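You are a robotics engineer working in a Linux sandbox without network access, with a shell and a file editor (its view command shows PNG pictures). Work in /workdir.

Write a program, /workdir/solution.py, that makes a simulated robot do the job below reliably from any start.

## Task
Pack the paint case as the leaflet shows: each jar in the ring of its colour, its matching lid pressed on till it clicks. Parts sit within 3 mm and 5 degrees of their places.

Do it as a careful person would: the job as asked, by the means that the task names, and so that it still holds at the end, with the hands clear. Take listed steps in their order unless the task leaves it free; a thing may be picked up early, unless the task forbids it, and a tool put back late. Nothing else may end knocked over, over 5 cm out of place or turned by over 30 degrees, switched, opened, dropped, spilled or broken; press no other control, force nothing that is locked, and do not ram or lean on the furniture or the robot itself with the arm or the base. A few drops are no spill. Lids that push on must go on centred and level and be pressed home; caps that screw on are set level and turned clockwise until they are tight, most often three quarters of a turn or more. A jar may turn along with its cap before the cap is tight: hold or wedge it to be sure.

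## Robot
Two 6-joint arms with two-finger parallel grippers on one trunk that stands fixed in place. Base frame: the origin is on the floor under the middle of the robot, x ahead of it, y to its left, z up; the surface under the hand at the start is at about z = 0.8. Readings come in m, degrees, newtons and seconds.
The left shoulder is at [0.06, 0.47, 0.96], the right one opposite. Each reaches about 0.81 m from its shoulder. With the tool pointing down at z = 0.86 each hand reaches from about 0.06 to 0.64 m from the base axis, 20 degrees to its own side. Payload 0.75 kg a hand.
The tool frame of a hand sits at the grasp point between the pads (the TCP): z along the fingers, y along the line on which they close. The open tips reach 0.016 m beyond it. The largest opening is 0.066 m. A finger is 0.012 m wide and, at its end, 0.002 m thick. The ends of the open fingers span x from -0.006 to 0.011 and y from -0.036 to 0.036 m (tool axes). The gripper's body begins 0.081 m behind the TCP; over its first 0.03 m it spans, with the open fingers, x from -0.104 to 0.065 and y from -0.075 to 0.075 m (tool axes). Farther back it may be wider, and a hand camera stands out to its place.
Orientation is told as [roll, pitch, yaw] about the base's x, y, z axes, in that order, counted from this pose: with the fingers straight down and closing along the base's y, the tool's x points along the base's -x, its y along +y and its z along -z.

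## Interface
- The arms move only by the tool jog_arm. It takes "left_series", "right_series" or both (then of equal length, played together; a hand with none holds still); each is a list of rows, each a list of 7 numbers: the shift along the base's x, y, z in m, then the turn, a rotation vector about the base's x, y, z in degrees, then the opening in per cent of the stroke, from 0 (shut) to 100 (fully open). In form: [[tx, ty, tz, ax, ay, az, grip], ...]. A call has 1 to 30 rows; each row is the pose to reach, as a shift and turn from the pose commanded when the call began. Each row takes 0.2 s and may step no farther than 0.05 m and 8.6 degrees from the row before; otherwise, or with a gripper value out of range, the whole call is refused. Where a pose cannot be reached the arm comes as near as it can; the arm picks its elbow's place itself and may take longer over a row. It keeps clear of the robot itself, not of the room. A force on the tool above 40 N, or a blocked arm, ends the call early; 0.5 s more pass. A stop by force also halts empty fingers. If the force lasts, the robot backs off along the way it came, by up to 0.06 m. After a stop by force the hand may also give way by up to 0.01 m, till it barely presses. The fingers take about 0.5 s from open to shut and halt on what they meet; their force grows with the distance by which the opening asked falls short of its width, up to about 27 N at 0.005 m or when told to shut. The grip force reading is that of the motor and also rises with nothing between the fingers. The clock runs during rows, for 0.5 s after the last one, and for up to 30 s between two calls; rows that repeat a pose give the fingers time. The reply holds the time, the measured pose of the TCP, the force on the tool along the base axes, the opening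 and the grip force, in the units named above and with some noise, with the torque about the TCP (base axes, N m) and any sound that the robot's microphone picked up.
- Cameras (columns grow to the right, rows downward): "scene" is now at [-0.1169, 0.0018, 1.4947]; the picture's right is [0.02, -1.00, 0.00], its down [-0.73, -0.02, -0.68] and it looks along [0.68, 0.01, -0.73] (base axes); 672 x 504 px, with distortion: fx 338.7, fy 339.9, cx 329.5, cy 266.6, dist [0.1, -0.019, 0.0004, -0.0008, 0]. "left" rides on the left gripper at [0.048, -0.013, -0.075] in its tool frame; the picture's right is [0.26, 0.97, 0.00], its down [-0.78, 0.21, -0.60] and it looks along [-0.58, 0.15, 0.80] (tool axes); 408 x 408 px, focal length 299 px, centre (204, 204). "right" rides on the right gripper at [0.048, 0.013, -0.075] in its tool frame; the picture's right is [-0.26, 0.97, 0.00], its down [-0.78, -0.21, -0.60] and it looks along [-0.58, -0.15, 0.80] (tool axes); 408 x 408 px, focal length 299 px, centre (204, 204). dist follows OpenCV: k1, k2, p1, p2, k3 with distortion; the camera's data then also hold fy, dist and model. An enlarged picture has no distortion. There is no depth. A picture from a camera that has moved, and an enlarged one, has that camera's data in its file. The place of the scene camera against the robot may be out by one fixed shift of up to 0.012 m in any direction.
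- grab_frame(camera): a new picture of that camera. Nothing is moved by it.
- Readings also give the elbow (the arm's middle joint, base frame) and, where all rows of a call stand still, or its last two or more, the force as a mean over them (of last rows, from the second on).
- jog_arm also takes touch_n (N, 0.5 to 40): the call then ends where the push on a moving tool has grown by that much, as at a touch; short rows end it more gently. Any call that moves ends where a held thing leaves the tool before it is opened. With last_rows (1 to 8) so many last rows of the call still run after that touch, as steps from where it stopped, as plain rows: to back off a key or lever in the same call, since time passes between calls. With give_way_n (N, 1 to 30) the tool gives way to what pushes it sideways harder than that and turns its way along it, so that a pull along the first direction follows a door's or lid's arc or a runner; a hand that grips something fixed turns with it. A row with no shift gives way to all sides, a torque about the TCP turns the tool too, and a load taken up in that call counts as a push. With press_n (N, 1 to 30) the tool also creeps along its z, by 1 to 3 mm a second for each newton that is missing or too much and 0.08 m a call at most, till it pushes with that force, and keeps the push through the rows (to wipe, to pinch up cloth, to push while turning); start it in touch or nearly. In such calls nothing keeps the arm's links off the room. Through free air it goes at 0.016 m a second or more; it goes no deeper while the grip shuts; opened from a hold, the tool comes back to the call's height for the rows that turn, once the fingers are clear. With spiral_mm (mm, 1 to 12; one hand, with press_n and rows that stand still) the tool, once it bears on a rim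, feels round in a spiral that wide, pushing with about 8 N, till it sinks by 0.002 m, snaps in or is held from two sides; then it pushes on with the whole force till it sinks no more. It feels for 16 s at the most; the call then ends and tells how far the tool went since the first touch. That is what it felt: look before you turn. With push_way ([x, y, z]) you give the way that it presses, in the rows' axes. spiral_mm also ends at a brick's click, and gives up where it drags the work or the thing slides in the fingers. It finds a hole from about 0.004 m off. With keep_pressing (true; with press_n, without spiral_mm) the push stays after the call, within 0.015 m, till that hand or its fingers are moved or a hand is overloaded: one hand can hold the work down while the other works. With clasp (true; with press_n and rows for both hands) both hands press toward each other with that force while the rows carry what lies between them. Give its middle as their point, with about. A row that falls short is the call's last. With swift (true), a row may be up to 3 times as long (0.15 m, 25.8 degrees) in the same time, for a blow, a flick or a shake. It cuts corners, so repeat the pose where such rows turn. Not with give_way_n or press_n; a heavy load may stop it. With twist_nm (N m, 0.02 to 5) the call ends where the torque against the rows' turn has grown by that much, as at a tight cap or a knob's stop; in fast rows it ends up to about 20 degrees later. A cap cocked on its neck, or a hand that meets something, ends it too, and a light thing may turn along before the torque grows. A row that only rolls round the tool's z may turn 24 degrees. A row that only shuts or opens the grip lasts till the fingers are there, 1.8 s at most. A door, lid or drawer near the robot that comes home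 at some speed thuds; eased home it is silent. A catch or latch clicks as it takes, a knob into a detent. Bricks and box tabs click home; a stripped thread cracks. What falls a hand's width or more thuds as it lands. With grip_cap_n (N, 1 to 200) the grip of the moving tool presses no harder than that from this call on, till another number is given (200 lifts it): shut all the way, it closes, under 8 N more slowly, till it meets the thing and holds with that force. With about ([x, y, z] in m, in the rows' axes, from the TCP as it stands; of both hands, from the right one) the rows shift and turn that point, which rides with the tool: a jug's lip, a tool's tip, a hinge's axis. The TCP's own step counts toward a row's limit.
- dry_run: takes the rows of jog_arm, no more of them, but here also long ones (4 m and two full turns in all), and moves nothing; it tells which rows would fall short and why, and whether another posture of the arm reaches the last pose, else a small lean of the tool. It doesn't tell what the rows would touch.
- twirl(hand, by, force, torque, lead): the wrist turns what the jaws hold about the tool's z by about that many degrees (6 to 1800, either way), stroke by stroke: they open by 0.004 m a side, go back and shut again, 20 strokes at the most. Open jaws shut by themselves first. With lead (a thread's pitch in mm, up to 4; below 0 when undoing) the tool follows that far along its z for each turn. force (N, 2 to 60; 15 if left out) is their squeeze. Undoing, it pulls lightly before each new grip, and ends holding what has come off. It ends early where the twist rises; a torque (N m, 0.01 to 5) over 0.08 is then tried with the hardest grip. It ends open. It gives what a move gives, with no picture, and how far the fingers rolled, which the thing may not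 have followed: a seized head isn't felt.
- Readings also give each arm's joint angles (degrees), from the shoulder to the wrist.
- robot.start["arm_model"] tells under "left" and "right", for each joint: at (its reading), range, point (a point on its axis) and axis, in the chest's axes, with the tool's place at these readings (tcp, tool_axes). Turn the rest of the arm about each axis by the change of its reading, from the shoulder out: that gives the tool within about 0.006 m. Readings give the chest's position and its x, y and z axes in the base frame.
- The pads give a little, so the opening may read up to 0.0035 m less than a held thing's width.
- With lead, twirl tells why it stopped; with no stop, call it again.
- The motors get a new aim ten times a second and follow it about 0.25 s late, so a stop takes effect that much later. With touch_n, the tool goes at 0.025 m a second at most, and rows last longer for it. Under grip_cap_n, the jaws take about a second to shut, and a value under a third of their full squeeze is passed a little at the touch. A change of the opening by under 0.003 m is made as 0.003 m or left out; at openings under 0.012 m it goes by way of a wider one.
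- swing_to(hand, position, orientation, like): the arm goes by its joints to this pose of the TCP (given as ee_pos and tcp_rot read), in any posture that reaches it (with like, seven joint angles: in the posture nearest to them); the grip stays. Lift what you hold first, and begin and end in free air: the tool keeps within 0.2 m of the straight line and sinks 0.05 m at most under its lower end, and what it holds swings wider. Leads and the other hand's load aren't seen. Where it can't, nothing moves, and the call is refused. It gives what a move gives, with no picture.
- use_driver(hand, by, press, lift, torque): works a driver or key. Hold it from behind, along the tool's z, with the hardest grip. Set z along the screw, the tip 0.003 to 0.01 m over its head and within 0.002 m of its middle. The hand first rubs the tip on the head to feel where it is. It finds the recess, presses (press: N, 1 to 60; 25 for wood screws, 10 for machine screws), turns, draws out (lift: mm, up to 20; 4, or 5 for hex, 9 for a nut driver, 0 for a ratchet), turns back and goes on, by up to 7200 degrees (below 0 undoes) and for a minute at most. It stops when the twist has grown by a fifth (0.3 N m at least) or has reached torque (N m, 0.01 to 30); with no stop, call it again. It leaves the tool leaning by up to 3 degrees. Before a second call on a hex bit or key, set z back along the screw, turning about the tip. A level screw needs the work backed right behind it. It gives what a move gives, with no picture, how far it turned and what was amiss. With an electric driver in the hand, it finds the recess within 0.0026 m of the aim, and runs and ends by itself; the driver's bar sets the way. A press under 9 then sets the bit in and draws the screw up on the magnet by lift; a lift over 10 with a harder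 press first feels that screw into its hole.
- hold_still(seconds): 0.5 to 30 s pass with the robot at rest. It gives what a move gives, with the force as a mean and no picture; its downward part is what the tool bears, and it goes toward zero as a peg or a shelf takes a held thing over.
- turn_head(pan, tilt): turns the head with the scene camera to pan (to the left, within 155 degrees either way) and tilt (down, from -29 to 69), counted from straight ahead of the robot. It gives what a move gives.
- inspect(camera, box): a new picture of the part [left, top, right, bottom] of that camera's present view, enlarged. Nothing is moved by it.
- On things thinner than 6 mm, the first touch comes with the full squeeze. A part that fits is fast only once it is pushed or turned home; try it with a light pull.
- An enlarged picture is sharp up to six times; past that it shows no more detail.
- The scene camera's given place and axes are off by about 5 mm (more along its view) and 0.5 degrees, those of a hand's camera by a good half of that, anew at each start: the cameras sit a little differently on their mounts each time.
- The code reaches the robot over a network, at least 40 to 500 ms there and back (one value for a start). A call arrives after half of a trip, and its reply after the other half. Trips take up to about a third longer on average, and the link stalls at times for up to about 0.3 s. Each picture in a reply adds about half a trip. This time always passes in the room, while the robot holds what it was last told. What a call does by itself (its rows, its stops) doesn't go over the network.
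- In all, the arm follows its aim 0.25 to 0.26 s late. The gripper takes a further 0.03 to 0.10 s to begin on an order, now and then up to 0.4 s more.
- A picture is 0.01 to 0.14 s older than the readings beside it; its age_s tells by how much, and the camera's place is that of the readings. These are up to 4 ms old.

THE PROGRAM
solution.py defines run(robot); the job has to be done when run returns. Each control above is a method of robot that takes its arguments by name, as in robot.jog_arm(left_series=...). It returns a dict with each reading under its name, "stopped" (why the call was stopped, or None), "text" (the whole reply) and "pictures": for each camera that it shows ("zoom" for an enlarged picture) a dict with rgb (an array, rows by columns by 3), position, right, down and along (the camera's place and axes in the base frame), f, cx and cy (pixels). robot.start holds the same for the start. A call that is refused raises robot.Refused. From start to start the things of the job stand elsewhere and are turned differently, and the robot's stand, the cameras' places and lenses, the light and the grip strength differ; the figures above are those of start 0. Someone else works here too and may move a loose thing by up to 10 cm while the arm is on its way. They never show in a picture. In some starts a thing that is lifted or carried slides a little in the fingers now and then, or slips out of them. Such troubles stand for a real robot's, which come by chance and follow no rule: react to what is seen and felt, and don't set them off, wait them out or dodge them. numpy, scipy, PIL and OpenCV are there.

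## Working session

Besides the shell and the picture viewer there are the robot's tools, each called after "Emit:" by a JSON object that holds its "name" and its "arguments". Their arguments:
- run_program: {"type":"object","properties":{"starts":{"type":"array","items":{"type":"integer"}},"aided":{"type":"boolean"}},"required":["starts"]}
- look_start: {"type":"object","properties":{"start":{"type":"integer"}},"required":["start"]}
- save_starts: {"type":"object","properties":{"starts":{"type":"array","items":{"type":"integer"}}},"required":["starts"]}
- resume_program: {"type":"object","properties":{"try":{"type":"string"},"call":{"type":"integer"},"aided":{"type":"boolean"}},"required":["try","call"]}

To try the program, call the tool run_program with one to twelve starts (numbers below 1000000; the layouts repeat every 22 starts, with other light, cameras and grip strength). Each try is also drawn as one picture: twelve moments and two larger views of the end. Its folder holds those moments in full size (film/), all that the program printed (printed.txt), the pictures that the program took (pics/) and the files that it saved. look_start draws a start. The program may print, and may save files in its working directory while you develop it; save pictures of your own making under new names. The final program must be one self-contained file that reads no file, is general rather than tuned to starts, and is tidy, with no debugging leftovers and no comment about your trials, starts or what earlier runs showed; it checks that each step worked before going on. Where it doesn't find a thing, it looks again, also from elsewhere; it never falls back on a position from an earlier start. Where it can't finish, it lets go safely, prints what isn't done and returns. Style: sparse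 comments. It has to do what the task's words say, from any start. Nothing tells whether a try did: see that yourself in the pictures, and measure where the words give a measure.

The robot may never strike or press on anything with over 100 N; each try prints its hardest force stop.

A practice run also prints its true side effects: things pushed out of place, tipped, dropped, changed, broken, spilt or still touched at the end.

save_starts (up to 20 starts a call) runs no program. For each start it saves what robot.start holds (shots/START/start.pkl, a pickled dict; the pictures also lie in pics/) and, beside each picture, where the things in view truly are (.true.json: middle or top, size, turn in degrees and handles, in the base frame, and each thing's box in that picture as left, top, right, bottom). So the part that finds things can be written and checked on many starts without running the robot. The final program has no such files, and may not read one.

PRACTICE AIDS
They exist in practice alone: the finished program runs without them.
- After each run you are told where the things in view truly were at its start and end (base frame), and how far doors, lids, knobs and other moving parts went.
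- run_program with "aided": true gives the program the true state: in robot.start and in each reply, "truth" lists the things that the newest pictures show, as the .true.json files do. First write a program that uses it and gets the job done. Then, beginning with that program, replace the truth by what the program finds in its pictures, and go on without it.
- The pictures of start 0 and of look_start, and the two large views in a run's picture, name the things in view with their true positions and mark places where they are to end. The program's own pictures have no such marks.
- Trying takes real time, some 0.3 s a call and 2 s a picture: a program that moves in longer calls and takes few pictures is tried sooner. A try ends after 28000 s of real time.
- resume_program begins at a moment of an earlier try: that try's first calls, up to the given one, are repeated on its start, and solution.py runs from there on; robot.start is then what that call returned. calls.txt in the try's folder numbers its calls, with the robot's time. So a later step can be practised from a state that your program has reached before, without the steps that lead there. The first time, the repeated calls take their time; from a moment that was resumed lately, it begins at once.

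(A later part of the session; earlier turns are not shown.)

```bash
cd /workdir; for s in 6 21; do echo "== $s"; grep -v -E "ready|press |ends|case share" runs/025_start$s/log.txt | sed -n '/DROPPED/,$p' | head -24 | sed -E 's/ +/ /g' | cut -c1-150; done
```

```text
== 6
DROPPED pale divider [0.391, -0.253, 0.823] -68.0 68
dropped
 search s pale divider [(0.5, 104, (423, -232)), (0.5, 87, (317, -255)), (0.5, 76, (422, -192))]
 search r pale divider [(0.51, 92, (315, -253)), (0.5, 92, (316, -253)), (0.47, 91, (422, -231))]
[65] fetch pale divider right cost 29.0 lean 90 pinch [-15. -3.96 20. ] tilt 86 stops 17 t=219 clock=166
the right arm was stopped: stopped in row 6 (right hand): the force on the tool passed its limit at 45 N (the readings are from after the stop); the c
[78] fetch pale divider right cost 24.3 lean 90 pinch [15. -4.38 20. ] tilt 86 stops 17 t=235 clock=187
 [82] right soap share 0.18 paint 1.00 d [-0.23 0.12 -0.25] [ 0.13 0.11 -0.06] mah 0.8 LOST [16.37 17.84 18.76 0.29 0.3 0.31 0.4 0.42 0.43]
the right arm was stopped: stopped in row 5 (right hand): the force on the tool passed its limit at 40 N (the readings are from after the stop); the c
[93] fetch pale divider right cost 26.9 lean 90 pinch [15. -4.38 20. ] tilt 90 stops 17 t=255 clock=212
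 [95] right soap share 0.26 paint 0.61 d [-2.26 -0.08 0.33] [ 0.08 0.05 -0.84] mah 4.0 LOST [14.15 23.06 32.47 0.24 0.36 0.48 0.33 0.63 0.69]
the right arm was stopped: stopped in row 5 (right hand): the force on the tool passed its limit at 41 N (the readings are from after the stop); the c
[106] fetch pale divider right cost 27.0 lean 90 pinch [15. -4.38 20. ] tilt 90 stops 17 t=274 clock=235
 [108] right soap share 0.14 paint 0.41 d [-0.65 -0.06 -0.19] [ 0.11 0.03 -0.23] mah 1.2 LOST [15.01 26.17 33.11 0.24 0.35 0.55 0.31 0.54 0.71]
the right arm was stopped: stopped in row 6 (right hand): the force on the tool passed its limit at 48 N (the readings are from after the stop); the c
[119] fetch pale divider right cost 28.9 lean 90 pinch [15. -4.38 20. ] tilt 91 stops 17 t=291 clock=258
the right arm was stopped: stopped in row 6 (right hand): the force on the tool passed its limit at 46 N (the readings are from after the stop); the c
[132] fetch pale divider right cost 21.1 lean 90 pinch [-15. -4.24 20. ] tilt 90 stops 17 t=312 clock=280
 [134] right soap share 0.26 paint 0.19 d [-1. -0.76 1.98] [-0.15 -0.14 -0.14] mah 2.3 LOST [29.88 33.22 34.5 0.34 0.37 0.4 0.44 0.5 0.61]
 [136] right soap share 0.18 paint 0.28 d [ 0.31 1.04 -0.65] [0.2 0.21 0.14] mah 1.2 LOST [23.29 30.67 33.6 0.3 0.36 0.41 0.37 0.49 0.7 ]
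 [139] grasp pale divider [ 0.23 0.23 -0.37 -0.1 0.18 -0.41] lean 29 z 0.8069
the fingers did not close well on the pale divider
[152] fetch pale divider right cost 10.6 lean 90 pinch [15. -3.03 20. ] tilt 90 stops 17 t=338 clock=311
 [154] right soap share 0.04 paint 0.07 d [-1.19 -0.58 0.61] [-0.06 0.08 -0.1 ] mah 1.2 LOST [34.78 36.07 36.54 0.33 0.35 0.38 0.72 0.73 0.77]
== 21
DROPPED pale divider [0.383, -0.226, 0.84] -87.0 0
dropped
 search s pale divider [(0.56, 78, (392, -149)), (0.56, 78, (391, -149)), (0.52, 102, (397, -188))]
 search r pale divider [(0.56, 89, (387, -186)), (0.55, 90, (359, -187)), (0.54, 90, (389, -186))]
[62] fetch pale divider right cost 7.6 lean 90 pinch [-15. -4.24 20. ] tilt 101 stops 17 t=228 clock=170
 [66] right bottle share 0.07 paint 0.31 d [ 0.22 0.08 -0.01] [ 0.02 -0. 0.02] mah 0.5 LOST [29.63 43.7 45.38 0.28 0.31 0.59 0.29 0.56 0.63]
the right arm was stopped: stopped in row 8 (right hand): the force on the tool passed its limit at 40 N (the readings are from after the stop); the c
[79] fetch pale divider right cost 7.7 lean 90 pinch [-15. -4.24 20. ] tilt 99 stops 17 t=251 clock=199
 [86] grasp pale divider [ 9.05 1. 18.05 0.99 -1.55 -1.08] lean 29 z 0.8039
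the fingers did not close well on the pale divider
[98] fetch pale divider right cost 9.3 lean 90 pinch [-15. -3.96 20. ] tilt 93 stops 17 t=277 clock=230
 [105] grasp pale divider [ 7.99 0.58 17.17 0.79 -1.46 -1.56] lean 22 z 0.8047
 [108] deliver pale divider cost 7.3 stop 8 w 30.1 [-1. -0.01 -0. 0.46 0.03 0.87]
 [111] right pale divider share 0.11 paint 0.05 d [-0.03 -0.23 -0.06] [-0.28 0.04 -0.02] mah 0.6 LOST [ 28.33 47.78 208.03 0.09 0.21 0.55 0.1 0.35 0.6
 [112] scene pale divider share 0.06 paint 0.22 d [-0.1 -0.05 0.13] [-0.09 -0.1 -0.11] mah 0.5 LOST [ 28.02 30.12 207.51 0.06 0.49 0.57 0.36 0.56 0.91
 [119] sunk pale divider [-62.22 52.94 57.1 57.3 -0.18 0.07] true@119 [193.43 -35. 1. ] tilt 45
 [122] right pale divider share 0.30 paint 0.18 d [-2.15 0.05 -1.87] [ 0.15 -0.03 1.07] mah 2.3 LOST [ 28.51 44.92 197.93 0.1 0.28 0.46 0.26 0.48 0.68
the pale divider has not stayed where it was set down
 search s pale divider [(0.45, 2, (607, -15)), (0.35, 40, (498, -8)), (0.3, 135, (527, 63))]
 search r pale divider [(0.31, 39, (500, -9)), (0.29, 77, (501, -4)), (0.27, 1, (605, -17))]
 search r pale divider [(0.54, 133, (468, 31)), (0.49, 44, (495, 32)), (0.33, 122, (487, 50))]
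[145] fetch pale divider left cost 10.6 lean 90 pinch [-45. -4.38 20. ] tilt 133 stops 17 t=388 clock=345
 [147] left pale divider share 0.29 paint 0.82 d [ 3.05 -20.33 20.24] [10.18 4.29 8.39] mah 6.2 LOST [31.65 32.67 33.66 0.4 0.43 0.44 0.37 0.42 0.48]
the pale divider is not where it was
```

```bash
cd /workdir && for s in 10 18; do echo "== $s"; grep -v -E "ready|press |ends|case share" runs/025_start$s/log.txt | sed -n '/DROPPED dark/,$p' | head -26 | sed -E 's/ +/ /g' | cut -c1-150; done
```

```text
== 10
DROPPED dark divider [0.487, -0.321, 0.814] -108.0 90
dropped
 search s dark divider [(0.83, 90, (478, -323)), (0.83, 90, (477, -322)), (0.83, 89, (482, -325))]
 search r dark divider [(0.73, 90, (477, -321)), (0.73, 90, (477, -321)), (0.73, 90, (476, -321))]
[107] fetch dark divider right cost 7.6 lean 90 pinch [45. -3.96 20. ] tilt 90 stops 17 t=273 clock=212
 [114] grasp dark divider [-0.41 0.41 -0.01 0.06 -0.02 -0.14] lean 14 z 0.8130
 [117] deliver dark divider cost 7.3 stop 8 w 38.9 [-1. -0.09 -0. 0.46 -0.08 0.88]
 [128] sunk dark divider [-65.55 53.26 69.69 57.3 -0.23 89. ] true@128 [-62.47 32.63 50. ] tilt 90
 [131] right dark divider share 0.30 paint 0.04 d [ 1.55 -0.23 1.82] [ 0.03 0.35 -0.16] mah 1.7 LOST [ 29.66 41.85 204.58 0.21 0.32 0.42 0.06 0.52 0.7
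the dark divider has not stayed where it was set down
 search s dark divider [(0.69, 87, (453, -53)), (0.65, 89, (459, -54)), (0.59, 138, (455, -49))]
 search r dark divider [(0.64, 89, (454, -53)), (0.64, 88, (454, -53)), (0.64, 88, (454, -53))]
[151] fetch dark divider right cost 7.4 lean 90 pinch [15. -4.38 20. ] tilt 88 stops 17 t=367 clock=300
 [158] grasp dark divider [ 0.92 -1.45 -0.01 0.17 0.12 -0.34] lean 34 z 0.8349
 [161] deliver dark divider cost 6.3 stop 15 w 38.9 [-1. -0.09 -0. 0.41 -0.21 0.88]
 [171] sunk dark divider [ 61.72 -14.38 69.33 57.29 0.11 -87.2 ] true@171 [ 62.15 -34.48 50. ] tilt 90
[174] fetch dark divider right cost 2.4 lean 32 pinch [-33. 0. 28.] tilt 89 stops 1 t=402 clock=339
 [176] right dark divider share 0.17 paint 0.35 d [ 0.43 1.43 -0.22] [-2.61 -0.03 -1.29] mah 2.0 LOST [17.42 26.38 34.18 0.3 0.39 0.53 0.38 0.44 0.64]
the dark divider is not where it was
 search s dark divider [(0.79, 91, (428, -248)), (0.78, 92, (430, -249)), (0.56, 89, (390, -244))]
 search r dark divider [(0.56, 96, (421, -247)), (0.56, 95, (421, -247)), (0.54, 90, (422, -247))]
[197] fetch dark divider right cost 8.1 lean 90 pinch [-15. -4.24 20. ] tilt 91 stops 17 t=458 clock=387
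 [199] right dark divider share 0.11 paint 0.24 d [ 2.44 -0.69 -1.65] [ 0.23 -0.13 0.44] mah 1.2 LOST [10.03 18.05 36.85 0.13 0.23 0.31 0.38 0.49 0.59
the dark divider is not where it was
 search s dark divider [(0.78, 92, (430, -249)), (0.78, 92, (430, -249)), (0.65, 89, (388, -247))]
 search r dark divider [(0.8, 94, (416, -243)), (0.78, 97, (421, -245)), (0.74, 115, (431, -246))]
== 18
DROPPED dark divider [0.494, -0.285, 0.814] -93.0 124
dropped
 search s dark divider [(0.8, 123, (477, -275)), (0.75, 43, (506, -277)), (0.7, 132, (481, -270))]
 search r dark divider [(0.77, 46, (511, -277)), (0.77, 46, (510, -272)), (0.77, 46, (510, -277))]
[114] fetch dark divider right cost 4.3 lean 0 pinch [-33. 0. 28.] tilt 46 stops 17 t=288 clock=228
the dark divider has to be taken in another way
[128] fetch dark divider right cost 1003.6 lean 8 pinch [-33. 0. 28.] tilt 56 stops 17 t=306 clock=247
the dark divider is out of reach
 search s dark divider [(0.54, 77, (527, -280)), (0.54, 76, (518, -276)), (0.53, 77, (523, -278))]
 search r dark divider [(0.57, 101, (481, -277)), (0.57, 101, (481, -277)), (0.57, 100, (482, -277))]
[147] fetch dark divider right cost 7.8 lean 90 pinch [45. -4.24 20. ] tilt 103 stops 17 t=357 clock=279
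 [154] grasp dark divider [-2.16 -1.13 -2.28 -0.01 0.43 0.18] lean 36 z 0.8239
the fingers did not close well on the dark divider
[166] fetch dark divider right cost 8.3 lean 90 pinch [15. -4.38 20. ] tilt 103 stops 17 t=375 clock=304
the dark divider has to be taken in another way
[178] fetch dark divider right cost 1010.2 lean 90 pinch [45. -4.24 20. ] tilt 122 stops 17 t=390 clock=320
the dark divider is out of reach
 search s dark divider [(0.67, 58, (515, -262)), (0.58, 76, (527, -280)), (0.57, 76, (527, -279))]
 search r dark divider [(0.72, 47, (514, -261)), (0.68, 47, (514, -266)), (0.66, 133, (485, -266))]
[197] fetch dark divider right cost 12.0 lean 0 pinch [-33. 0. 28.] tilt 48 stops 17 t=443 clock=355
the dark divider has to be taken in another way
[210] fetch dark divider right cost 16.2 lean 8 pinch [-33. 0. 28.] tilt 50 stops 17 t=455 clock=372
the dark divider has to be taken in another way
[224] fetch dark divider right cost 1003.7 lean 0 pinch [-33. 0. 28.] tilt 58 stops 17 t=469 clock=391
the dark divider is out of reach
 search s dark divider [(0.58, 76, (527, -279)), (0.58, 76, (526, -280)), (0.58, 76, (526, -280))]
```

```bash
cd /workdir && ls && wc -l src/* && cat build.sh && diff -ru /tmp/src_024 src | head -700
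```

```text
build.sh
dev
pics
runs
shots
solution.py
src
start0
   124 src/a_geom.py
   172 src/b_shapes.py
   158 src/c_models.py
   251 src/d_vision.py
    90 src/e_belief.py
   163 src/f_arm.py
    95 src/g_find.py
   152 src/h_plan.py
   308 src/i_cell.py
   570 src/j_job.py
  2083 total
#!/bin/bash
# ./build.sh            -> dev/lib.py only;  ./build.sh final -> clean solution.py;  ./build.sh a.py b.py -> solution.py with dev hooks
cd /workdir; cat src/[a-z]_*.py > dev/lib.py
if [ "$1" = final ]; then cp dev/lib.py solution.py; elif [ -n "$1" ]; then (cd dev; cat lib.py hook.py "$@") > solution.py; fi
diff -ru /tmp/src_024/e_belief.py src/e_belief.py
--- /tmp/src_024/e_belief.py	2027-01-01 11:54:48.482637271 +0000
+++ src/e_belief.py	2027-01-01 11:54:48.512496872 +0000
@@ -66,7 +66,7 @@
         self.name, self.shape, self.grips, self.turns = name, shape, grips, turns
         self.kind = name.split()[-1] if ' ' in name else 'tool' if grips else name
         self.value, self.holder, self.known = np.eye(4), None, False
-        self.checked, self.handled = False, False
+        self.checked, self.handled, self.fast = False, False, False
         self.last, self.hints, self.refuted, self.shunned = None, [], [], []
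 
     def frame(self):
@@ -76,6 +76,10 @@
     def pose(self):
         return (self.holder.pose if self.holder else np.eye(4)) @ self.value
 
+    @property
+    def upright(self):
+        return tilt(self.pose) < (15 if self.kind == 'divider' else 6) * DEG
+
     def put(self, T, cov, holder=None):
         self.holder, self.known = holder, True
         self.reset(inv(holder.pose) @ T if holder else T, cov)
diff -ru /tmp/src_024/g_find.py src/g_find.py
--- /tmp/src_024/g_find.py	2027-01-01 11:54:48.482725371 +0000
+++ src/g_find.py	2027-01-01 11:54:48.516610415 +0000
@@ -20,14 +20,18 @@
 
 
 def postures(thing, yaw):
-    """The ways in which a thing may rest, the upright ones first."""
+    """The ways in which a thing may rest: a few for a first search, and all of them in groups of one lean."""
     step = 8 * MM / thing.shape.radius
-    if not thing.grips:
-        return [rz(yaw + a) for a in ([0] if thing.shape.round else np.arange(-3, 4) * step)], []
     turns = np.arange(0, 2 * np.pi / thing.turns, step) if thing.turns else [0]
-    fallen = [(20, 6), (52, 8), (90, 12)][:{'divider': 0, 'lid': 2}.get(thing.kind, 3)]
-    return [rz(a) for a in turns], [rz(2 * np.pi * k / n) @ rx(lean * DEG) @ rz(a) for lean, n in fallen
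-                                    for k in range(n) for a in (turns if lean < 45 else [0])]
+    if not thing.grips:
+        turns, leans = yaw + step * np.array([0] if thing.shape.round else range(-3, 4)), []
+    elif thing.kind == 'divider':
+        leans = [] if thing.last is None else [(46, 36), (72, 48), (90, 48)]
+    else:
+        leans = [(20, 6), (52, 8), (90, 12)][:2 if thing.kind == 'lid' else 3]
+    groups = [[rz(a) for a in turns]] + [[rz(2 * np.pi * k / n) @ rx(lean * DEG) @ rz(a) for k in range(n)
+                                          for a in (turns if lean < 45 else [0])] for lean, n in leans]
+    return groups[0] + (groups[-1][::3] if leans else []), groups
 
 
 def resting(shape, R, xy, ground):
@@ -77,16 +81,15 @@
         B = shifted(self.eye @ T, ray * way[2] / ray[2] - way)
         return float(score.max()) - 3 * self.stray(B), B
 
-    def candidates(self, places, upright, fallen):
+    def candidates(self, places, few, groups):
         def best(Rs, xy, reach):
             return max((self.match(R, xy, reach) for R in Rs), key=lambda m: m[0])
 
         spots = []
-        for _, T in sorted((best(upright + fallen[-12::3], xy, 44 * MM) for xy in self.seeds(places)), key=lambda m: -m[0]):
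+        for _, T in sorted((best(few, xy, 44 * MM) for xy in self.seeds(places)), key=lambda m: -m[0]):
             xy = carry(T, self.shape.middle)[:2]
             if len(spots) < 5 and all(np.linalg.norm(xy - other) > 20 * MM for other in spots):
                 spots.append(xy)
         spots += [xy + (dx, 0) for xy in spots[:1] for dx in (-.033, .033)]
-        groups = [upright] + [list(g) for _, g in itertools.groupby(fallen, lambda R: round(R[2, 2], 2))]
         found = sorted((best(Rs, xy, 18 * MM) for xy in spots for Rs in groups), key=lambda m: -m[0])
         return [T for score, T in found[:7] if score > found[0][0] - .8]
diff -ru /tmp/src_024/h_plan.py src/h_plan.py
--- /tmp/src_024/h_plan.py	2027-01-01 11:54:48.482932521 +0000
+++ src/h_plan.py	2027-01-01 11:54:48.515582605 +0000
@@ -72,7 +72,10 @@
 
 def ground_under(thing, B):
     """How high the wood beside a resting thing may be: one that leans does so on a board's edge."""
-    return carry(B, thing.shape.cloud)[:, 2].min() + (BOARD - MM if tilt(B) > 7 * DEG else 0)
+    lowest = carry(B, thing.shape.cloud)[:, 2].min()
+    if thing.kind == 'divider' and tilt(B) > 60 * DEG:
+        return lowest - 3 * MM
+    return lowest + (BOARD - MM if tilt(B) > 7 * DEG else 0)
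 
 
 class Grasp:
@@ -85,6 +88,15 @@
         self.cost = penalty + .3 * min(abs(lean) / (30 * DEG), 2) ** 2
 
 
+class EdgeGrasp(Grasp):
+    """A hold on the long edges of a divider that lies flat, with the fingertips down at the wood."""
+
+    def __init__(self, along, penalty, lean):
+        super().__init__(along, 0, 40, penalty, lean)
+        lowest = carry(self.tool, hand_points(self.width)[:8])[:, 2].min()
+        self.tool = pose(rx(np.pi / 2), UP * 20 * MM) @ raised(self.tool, -2.6 * MM - lowest)
+
+
 def ease(arm, T, opening, terrain, ground):
     """The cost of bringing the gripper to each of these poses."""
     cost = np.maximum(strain(arm, T), strain(arm, raised(backed(T, 25 * MM), 20 * MM)) - .5) + 3 * T[..., 2, 1] ** 2
diff -ru /tmp/src_024/i_cell.py src/i_cell.py
--- /tmp/src_024/i_cell.py	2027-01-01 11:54:48.482805631 +0000
+++ src/i_cell.py	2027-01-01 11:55:07.818905741 +0000
@@ -30,8 +30,9 @@
         self.add('soap', soap_shape(), 4, grasps((0, 48, 42, 0), (0, 32, 42, .5)))
         self.add('cup', cup_shape(), 0, grasps((0, 48, 45.6, 0), (0, 32, 45, .5)))
         for name, length, paint in (('dark divider', 141, 'walnut'), ('pale divider', 125, 'birch')):
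-            self.add(name, divider_shape(length, paint, paint == 'birch'), 2,
-                     grasps((37.5 - length / 2, 28, 6, 0), (-18, 28, 6, .4), (25, 28, 6, .8)))
+            faces = grasps((37.5 - length / 2, 28, 6, 0), (-18, 28, 6, .4), (25, 28, 6, .8))
+            edges = [EdgeGrasp(along, 0, lean) for along in (-45, -30, -15, 15, 30, 45) for lean in LEANS[:15]]
+            self.add(name, divider_shape(length, paint, paint == 'birch'), 2, faces + edges)
         colours = sorted(RINGS, key=lambda c: c in ('white', 'black'))
         for colour in colours:
             self.add(colour + ' jar', jar_shape(colour), 0, grasps((0, 27, 36, 0), (0, 31, 36, .3), (0, 13, 36, .6)))
@@ -135,6 +136,8 @@
         if thing.holder in self.arms:
             A = adjoint(inv(thing.value) @ pose(None, PINCH))
             return A @ spread(np.array([3, .5, 4]) * MM, np.array([2, 9, 2]) * DEG) @ A.T
+        if thing.kind == 'divider' and thing.upright:
+            return spread(4 * MM, np.array([.5, 1.5, 6]) * DEG)
         return spread(4 * MM, 6 * DEG) if thing.grips else spread([5 * MM, 5 * MM, 0], [0, 0, 1.5 * DEG])
 
     def taken(self, pic, but):
@@ -154,7 +157,8 @@
         search = Search(pic, self.eye(pic)[0], thing.shape, self.taken(pic, thing), stray, self.ground)
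         poses = search.candidates(carry(case, np.c_[u, v, 0 * u])[:, :2], *postures(thing, heading(case[:, 0])))
         found, poses, middle = [], poses + thing.hints, pose(None, thing.shape.middle)
-        poses += [B @ middle @ pose(rx(np.pi)) @ inv(middle) for B in poses if thing.shape.round and tilt(B) > 75 * DEG]
+        fallen = [B for B in poses if tilt(B) > (75 if thing.shape.round else 35) * DEG]
+        poses += [B @ middle @ pose(rx(np.pi)) @ inv(middle) for B in fallen]
         for B in poses:
             merit, _, B = self.judge(pic, thing, B)
             if pic.arm and merit > .2:
diff -ru /tmp/src_024/j_job.py src/j_job.py
--- /tmp/src_024/j_job.py	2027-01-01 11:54:48.482890631 +0000
+++ src/j_job.py	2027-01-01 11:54:48.516002695 +0000
@@ -35,7 +35,7 @@
 class Packer(Cell):
     def __init__(self, robot):
         super().__init__(robot)
-        self.route, self.origin, self.outlook, self.closed = None, None, 0, set()
+        self.route, self.origin, self.outlook, self.leeway = None, None, 0, 1.9 * MM
         self.mishaps = Trouble, robot.Refused
 
     def jar_of(self, thing):
@@ -69,13 +69,17 @@
         aside, above, askew = self.misfit(thing)
         if thing.kind == 'lid':
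             return aside < 3 * MM and above < 6 * MM and askew < 9 * DEG
-        most_aside, most_above = {'tool': (1.9, 5), 'divider': (2.4, 3), 'jar': (2.4, 5)}[thing.kind]
-        return aside < most_aside * MM and above < most_above * MM and askew < 4 * DEG
+        return (aside < (self.leeway if thing.kind == 'tool' else 2.6 * MM)
+                and above < (3 if thing.kind == 'divider' else 5) * MM and askew < 4.5 * DEG)
 
     def done(self, thing):
         if thing.kind == 'lid':
-            return thing in self.closed
-        return self.placed(thing) or any(thing in self.jar_of(lid) for lid in self.closed)
+            return thing.fast and thing.known and self.misfit(thing)[0] < 8 * MM
+        return thing.fast or self.placed(thing)
+
+    def snap(self, lid, clicked):
+        for thing in [lid] + self.jar_of(lid):
+            thing.fast = clicked
 
     # ------------------------------------------------------------ looking
 
@@ -120,7 +124,7 @@
         thing.hints = [self.goal(thing)] * int(near)
 
     def doubtful(self, thing):
-        return not thing.checked and (tilt(thing.pose) > 6 * DEG or thing.last is not None)
+        return not thing.checked and (not thing.upright or thing.last is not None)
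 
     def seek(self, thing):
         """Looks for a thing with the hands' cameras: where it seems to be, where it was, and along the table."""
@@ -167,13 +171,14 @@
         if (route.next_stop(thing.holder) if held else route.start())[0] > RELAY + 1:
             if not held:
                 self.map = self.panorama()
-            route = Route(self.arms, thing, stops + self.spare_spots(thing, terrain, tilt(thing.pose) > 40 * DEG), terrain)
+            spots = self.spare_spots(thing, terrain, tilt(thing.pose) > 40 * DEG)
+            route = Route(self.arms, thing, stops + spots, terrain)
         return route
 
     def spare_spots(self, thing, terrain, lying):
         """Poses on free wood in which a thing can be set down for a while, each with its cost."""
         if thing.kind == 'divider':
-            return []
+            return self.props(thing) if lying else []
         reach = thing.shape.hi[0] + (12 if lying else 8) * MM
         u, v = np.mgrid[-.5:.51:.02, -.135:.1:.015].reshape(2, -1)
         outside = (abs(u) > .17 + reach) | (abs(v) > .085 + reach)
@@ -189,19 +194,29 @@
         turns += [rz(k * np.pi / 4) @ ry(np.pi / 2) for k in range(8 * lying)]
         return [(resting(thing.shape, R, xy, TABLE), RELAY + rough) for rough, xy in spots[:30] for R in turns]
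 
+    def props(self, thing):
+        """Poses in which a fallen divider can be stood on end against a wall of the case, to be taken by its faces."""
+        lean, stops = 6 * DEG, []
+        clear = 4 * MM - (thing.shape.hi[0] - (RIM - FLOOR) * MM) * np.tan(lean)
+        for k, aside, flip in itertools.product(range(4), (-33, 33), (0, np.pi)):
+            wall = self.case.pose @ pose(rz(k * np.pi / 2), (CROSSING * MM, 0, 0))
+            xy = carry(wall, np.array([aside * MM, (63 if k % 2 else 67) * MM - clear, 0]))[:2]
+            R = wall[:3, :3] @ rx(-lean) @ rz(flip) @ ry(np.pi / 2)
+            stops.append((resting(thing.shape, R, xy, TABLE + FLOOR * MM), RELAY))
+        return stops
+
     def sight_for_grasp(self, arm, thing, number):
         """Sees a thing with the hand's camera and gives the tool's pose for a grasp of it."""
         pic = self.hand_picture(arm)
         near = [t for t in self.known(thing) if t.grips and not t.holder and gap(t.pose, thing.pose)[0] < .075]
-        thing.loosen(1 * MM, 1 * DEG)
+        thing.fade(1, self.slip(thing) * .2 ** 2)
         if not self.observe(pic, thing, *near)[0]:
             thing.shunned.append(arm.pose)
             thing.forget(refuted=not thing.checked)
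             raise Lost(f'the {thing.name} is not where it was')
-        B = thing.pose
-        if tilt(B) < 6 * DEG:
-            middle = pose(None, thing.shape.middle)
-            thing.value = thing.value @ middle @ pose(aligning(UP, B[2, :3])) @ inv(middle)
+        if thing.upright:
+            pivot = pose(None, thing.shape.middle * (1.8 if thing.kind == 'divider' else 1))
+            thing.value = thing.value @ pivot @ pose(aligning(UP, thing.pose[2, :3])) @ inv(pivot)
         costs, tools = rate(arm, thing, thing.pose, TAKE, self.terrain(thing, *self.jar_of(thing)))
         turns = np.array([gap(T, arm.pose)[1] for T in tools[number]])
         spin = np.argmin(costs[number] + 3 * turns)
@@ -238,7 +253,7 @@
         self.origin = T @ inv(grasp.tool)
         overhung = not thing.holder and self.route.terrain.far[self.route.terrain.cell(T[:3, 3])] > TABLE + .098
         thing.put(self.origin, spread(1 * MM, 1.2 * DEG), arm)
-        arm.load, arm.hold, thing.handled = thing, arm.width, True
+        arm.load, arm.hold, thing.handled, thing.fast = thing, arm.width, True, False
         arm.anchor(arm.slack)
         arm.straight(raised(backed(arm.pose, 30 * MM), 15 * MM) if overhung else raised(arm.pose, 45 * MM), 5 * MM)
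         self.check_hold(arm)
@@ -279,17 +294,18 @@
         arm.follow(arm.run_up(B @ inv(arm.load.value), -UP, 8 * MM))
         self.check_hold(arm)
 
-    def set_down(self, arm, B):
+    def set_down(self, arm, B, doubt=BOARD + 4 * MM):
         thing = arm.load
-        self.travel(arm, raised(B, 30 * MM) @ inv(thing.value))
+        self.travel(arm, raised(B, doubt + 18 * MM) @ inv(thing.value))
         self.check_hold(arm)
         self.observe(self.hand_picture(arm), self.case, thing)
         self.observe(self.scene_picture(thing.pose[:3, 3], .11), thing)
-        self.arrive(arm, raised(B, 15 * MM))
-        self.sink(arm, lambda: B, BOARD + 4 * MM)
+        self.arrive(arm, raised(B, doubt + 3 * MM))
+        self.sink(arm, lambda: B, doubt)
         self.release(arm, None)
         if not self.observe(self.hand_picture(arm), thing)[0]:
             thing.forget()
+            thing.hints = [B]
             raise Lost(f'the {thing.name} has not stayed where it was set down')
 
     def insert(self, arm, place):
@@ -319,7 +335,7 @@
         self.release(arm, self.case)
         if thing.kind == 'lid':
             thing.put(raised(place(), 1.5 * MM), spread([.7 * MM, .7 * MM, 1.5 * MM], 2 * DEG), self.case)
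-            self.closed.update([thing] * arm.clicked)
+            self.snap(thing, arm.clicked)
         elif thing.kind == 'tool':
             standing = pose(aligning(thing.pose[:3, 2], UP) @ thing.pose[:3, :3], np.r_[thing.pose[:2, 3], place()[2, 3]])
             thing.put(standing, spread([1.3 * MM, 1.3 * MM, .3 * MM], [.3 * DEG, .3 * DEG, 1.5 * DEG]), self.case)
@@ -404,7 +420,7 @@
         turns = [pointing(yaw, lean) for yaw in np.arange(24) * np.pi / 12 for lean in np.arange(5) * 11 * DEG]
         tools = np.array([pose(R, top - R @ FINGERTIP) for R in turns])
         terrain = self.terrain(lid, *self.jar_of(lid))
-        costs = np.array([ease(arm, tools, 0, terrain, TABLE) for arm in self.arms])
+        costs = np.array([ease(arm, tools, 0, terrain, TABLE) for arm in self.arms]) + reluctance(lid, tools)
         a, k = np.unravel_index(costs.argmin(), costs.shape)
         arm, R = self.arms[a], turns[k]
         self.park(self.other(arm))
@@ -417,12 +433,14 @@
         arm.clicked = False
         arm.straight(raised(T, -1 * MM), 2 * MM, free=False)
         self.press(arm, 39, lambda: arm.pose[2, 3] - T[2, 3] + 4 * MM)
-        if arm.clicked:
-            self.closed.add(lid)
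         arm.straight(raised(arm.pose, 30 * MM), 6 * MM)
+        self.snap(lid, arm.clicked)
         lid.loosen(1 * MM, 2 * DEG)
         self.look(arm, lid)
         note(self, 'pressed', lid, arm)
+        if not lid.fast:
+            lid.shunned.append(T)
+            raise Trouble(f'the {lid.name} has not clicked')
 
     def release(self, arm, holder):
         thing = arm.load
@@ -476,9 +494,9 @@
             if self.done(thing) or troubles > 6:
                 break
             troubles += (not self.attempt(self.advance, thing)) * (1 if thing.known else 2)
-        for _ in range(3):
+        for doubt in (12, 45, 90):
             if thing.holder in self.arms:
-                self.attempt(self.set_down, thing.holder, self.origin)
+                self.attempt(self.set_down, thing.holder, self.origin, doubt * MM)
 
     def easiest(self, things):
         """Of things that may go in any order: one with room around it, far places first."""
@@ -498,19 +516,22 @@
                 thing = self.easiest(things)
                 self.pack(thing)
                 things.remove(thing)
-                if thing.holder in self.arms or thing.kind == 'divider' and not self.done(thing):
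+                if thing.kind == 'divider':
+                    thing.fast = self.done(thing)
+                if thing.holder in self.arms or thing.kind == 'divider' and not thing.fast:
                     return
             if step == ['soap']:
                 self.attempt(self.review)
                 for thing in self.things.values():
                     if thing.kind == 'tool' and thing.holder is self.case:
                         self.pack(thing)
+                self.leeway = 2.7 * MM
 
     def review(self):
         """Looks over all that is in the case, from above and with a hand's camera."""
         for arm in self.arms:
             self.park(arm)
-        packed = [t for t in self.known() if t.holder is self.case and not any(t in self.jar_of(c) for c in self.closed)]
+        packed = [t for t in self.known() if t.holder is self.case and (t.kind == 'lid' or not t.fast)]
         for thing in packed:
             thing.loosen([.6 * MM, .6 * MM, .3 * MM], [.4 * DEG, .4 * DEG, .6 * DEG])
         self.case.loosen([1 * MM, 1 * MM, 0], [0, 0, .3 * DEG])
@@ -523,7 +544,6 @@
         for thing, *seen in list(zip([self.case] + packed, *verdicts))[1:]:
             note(self, 'review', thing, arm)
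             if False in seen and True not in seen:
-                self.closed.discard(thing)
                 self.lose(thing)
 
     def undone(self):
```

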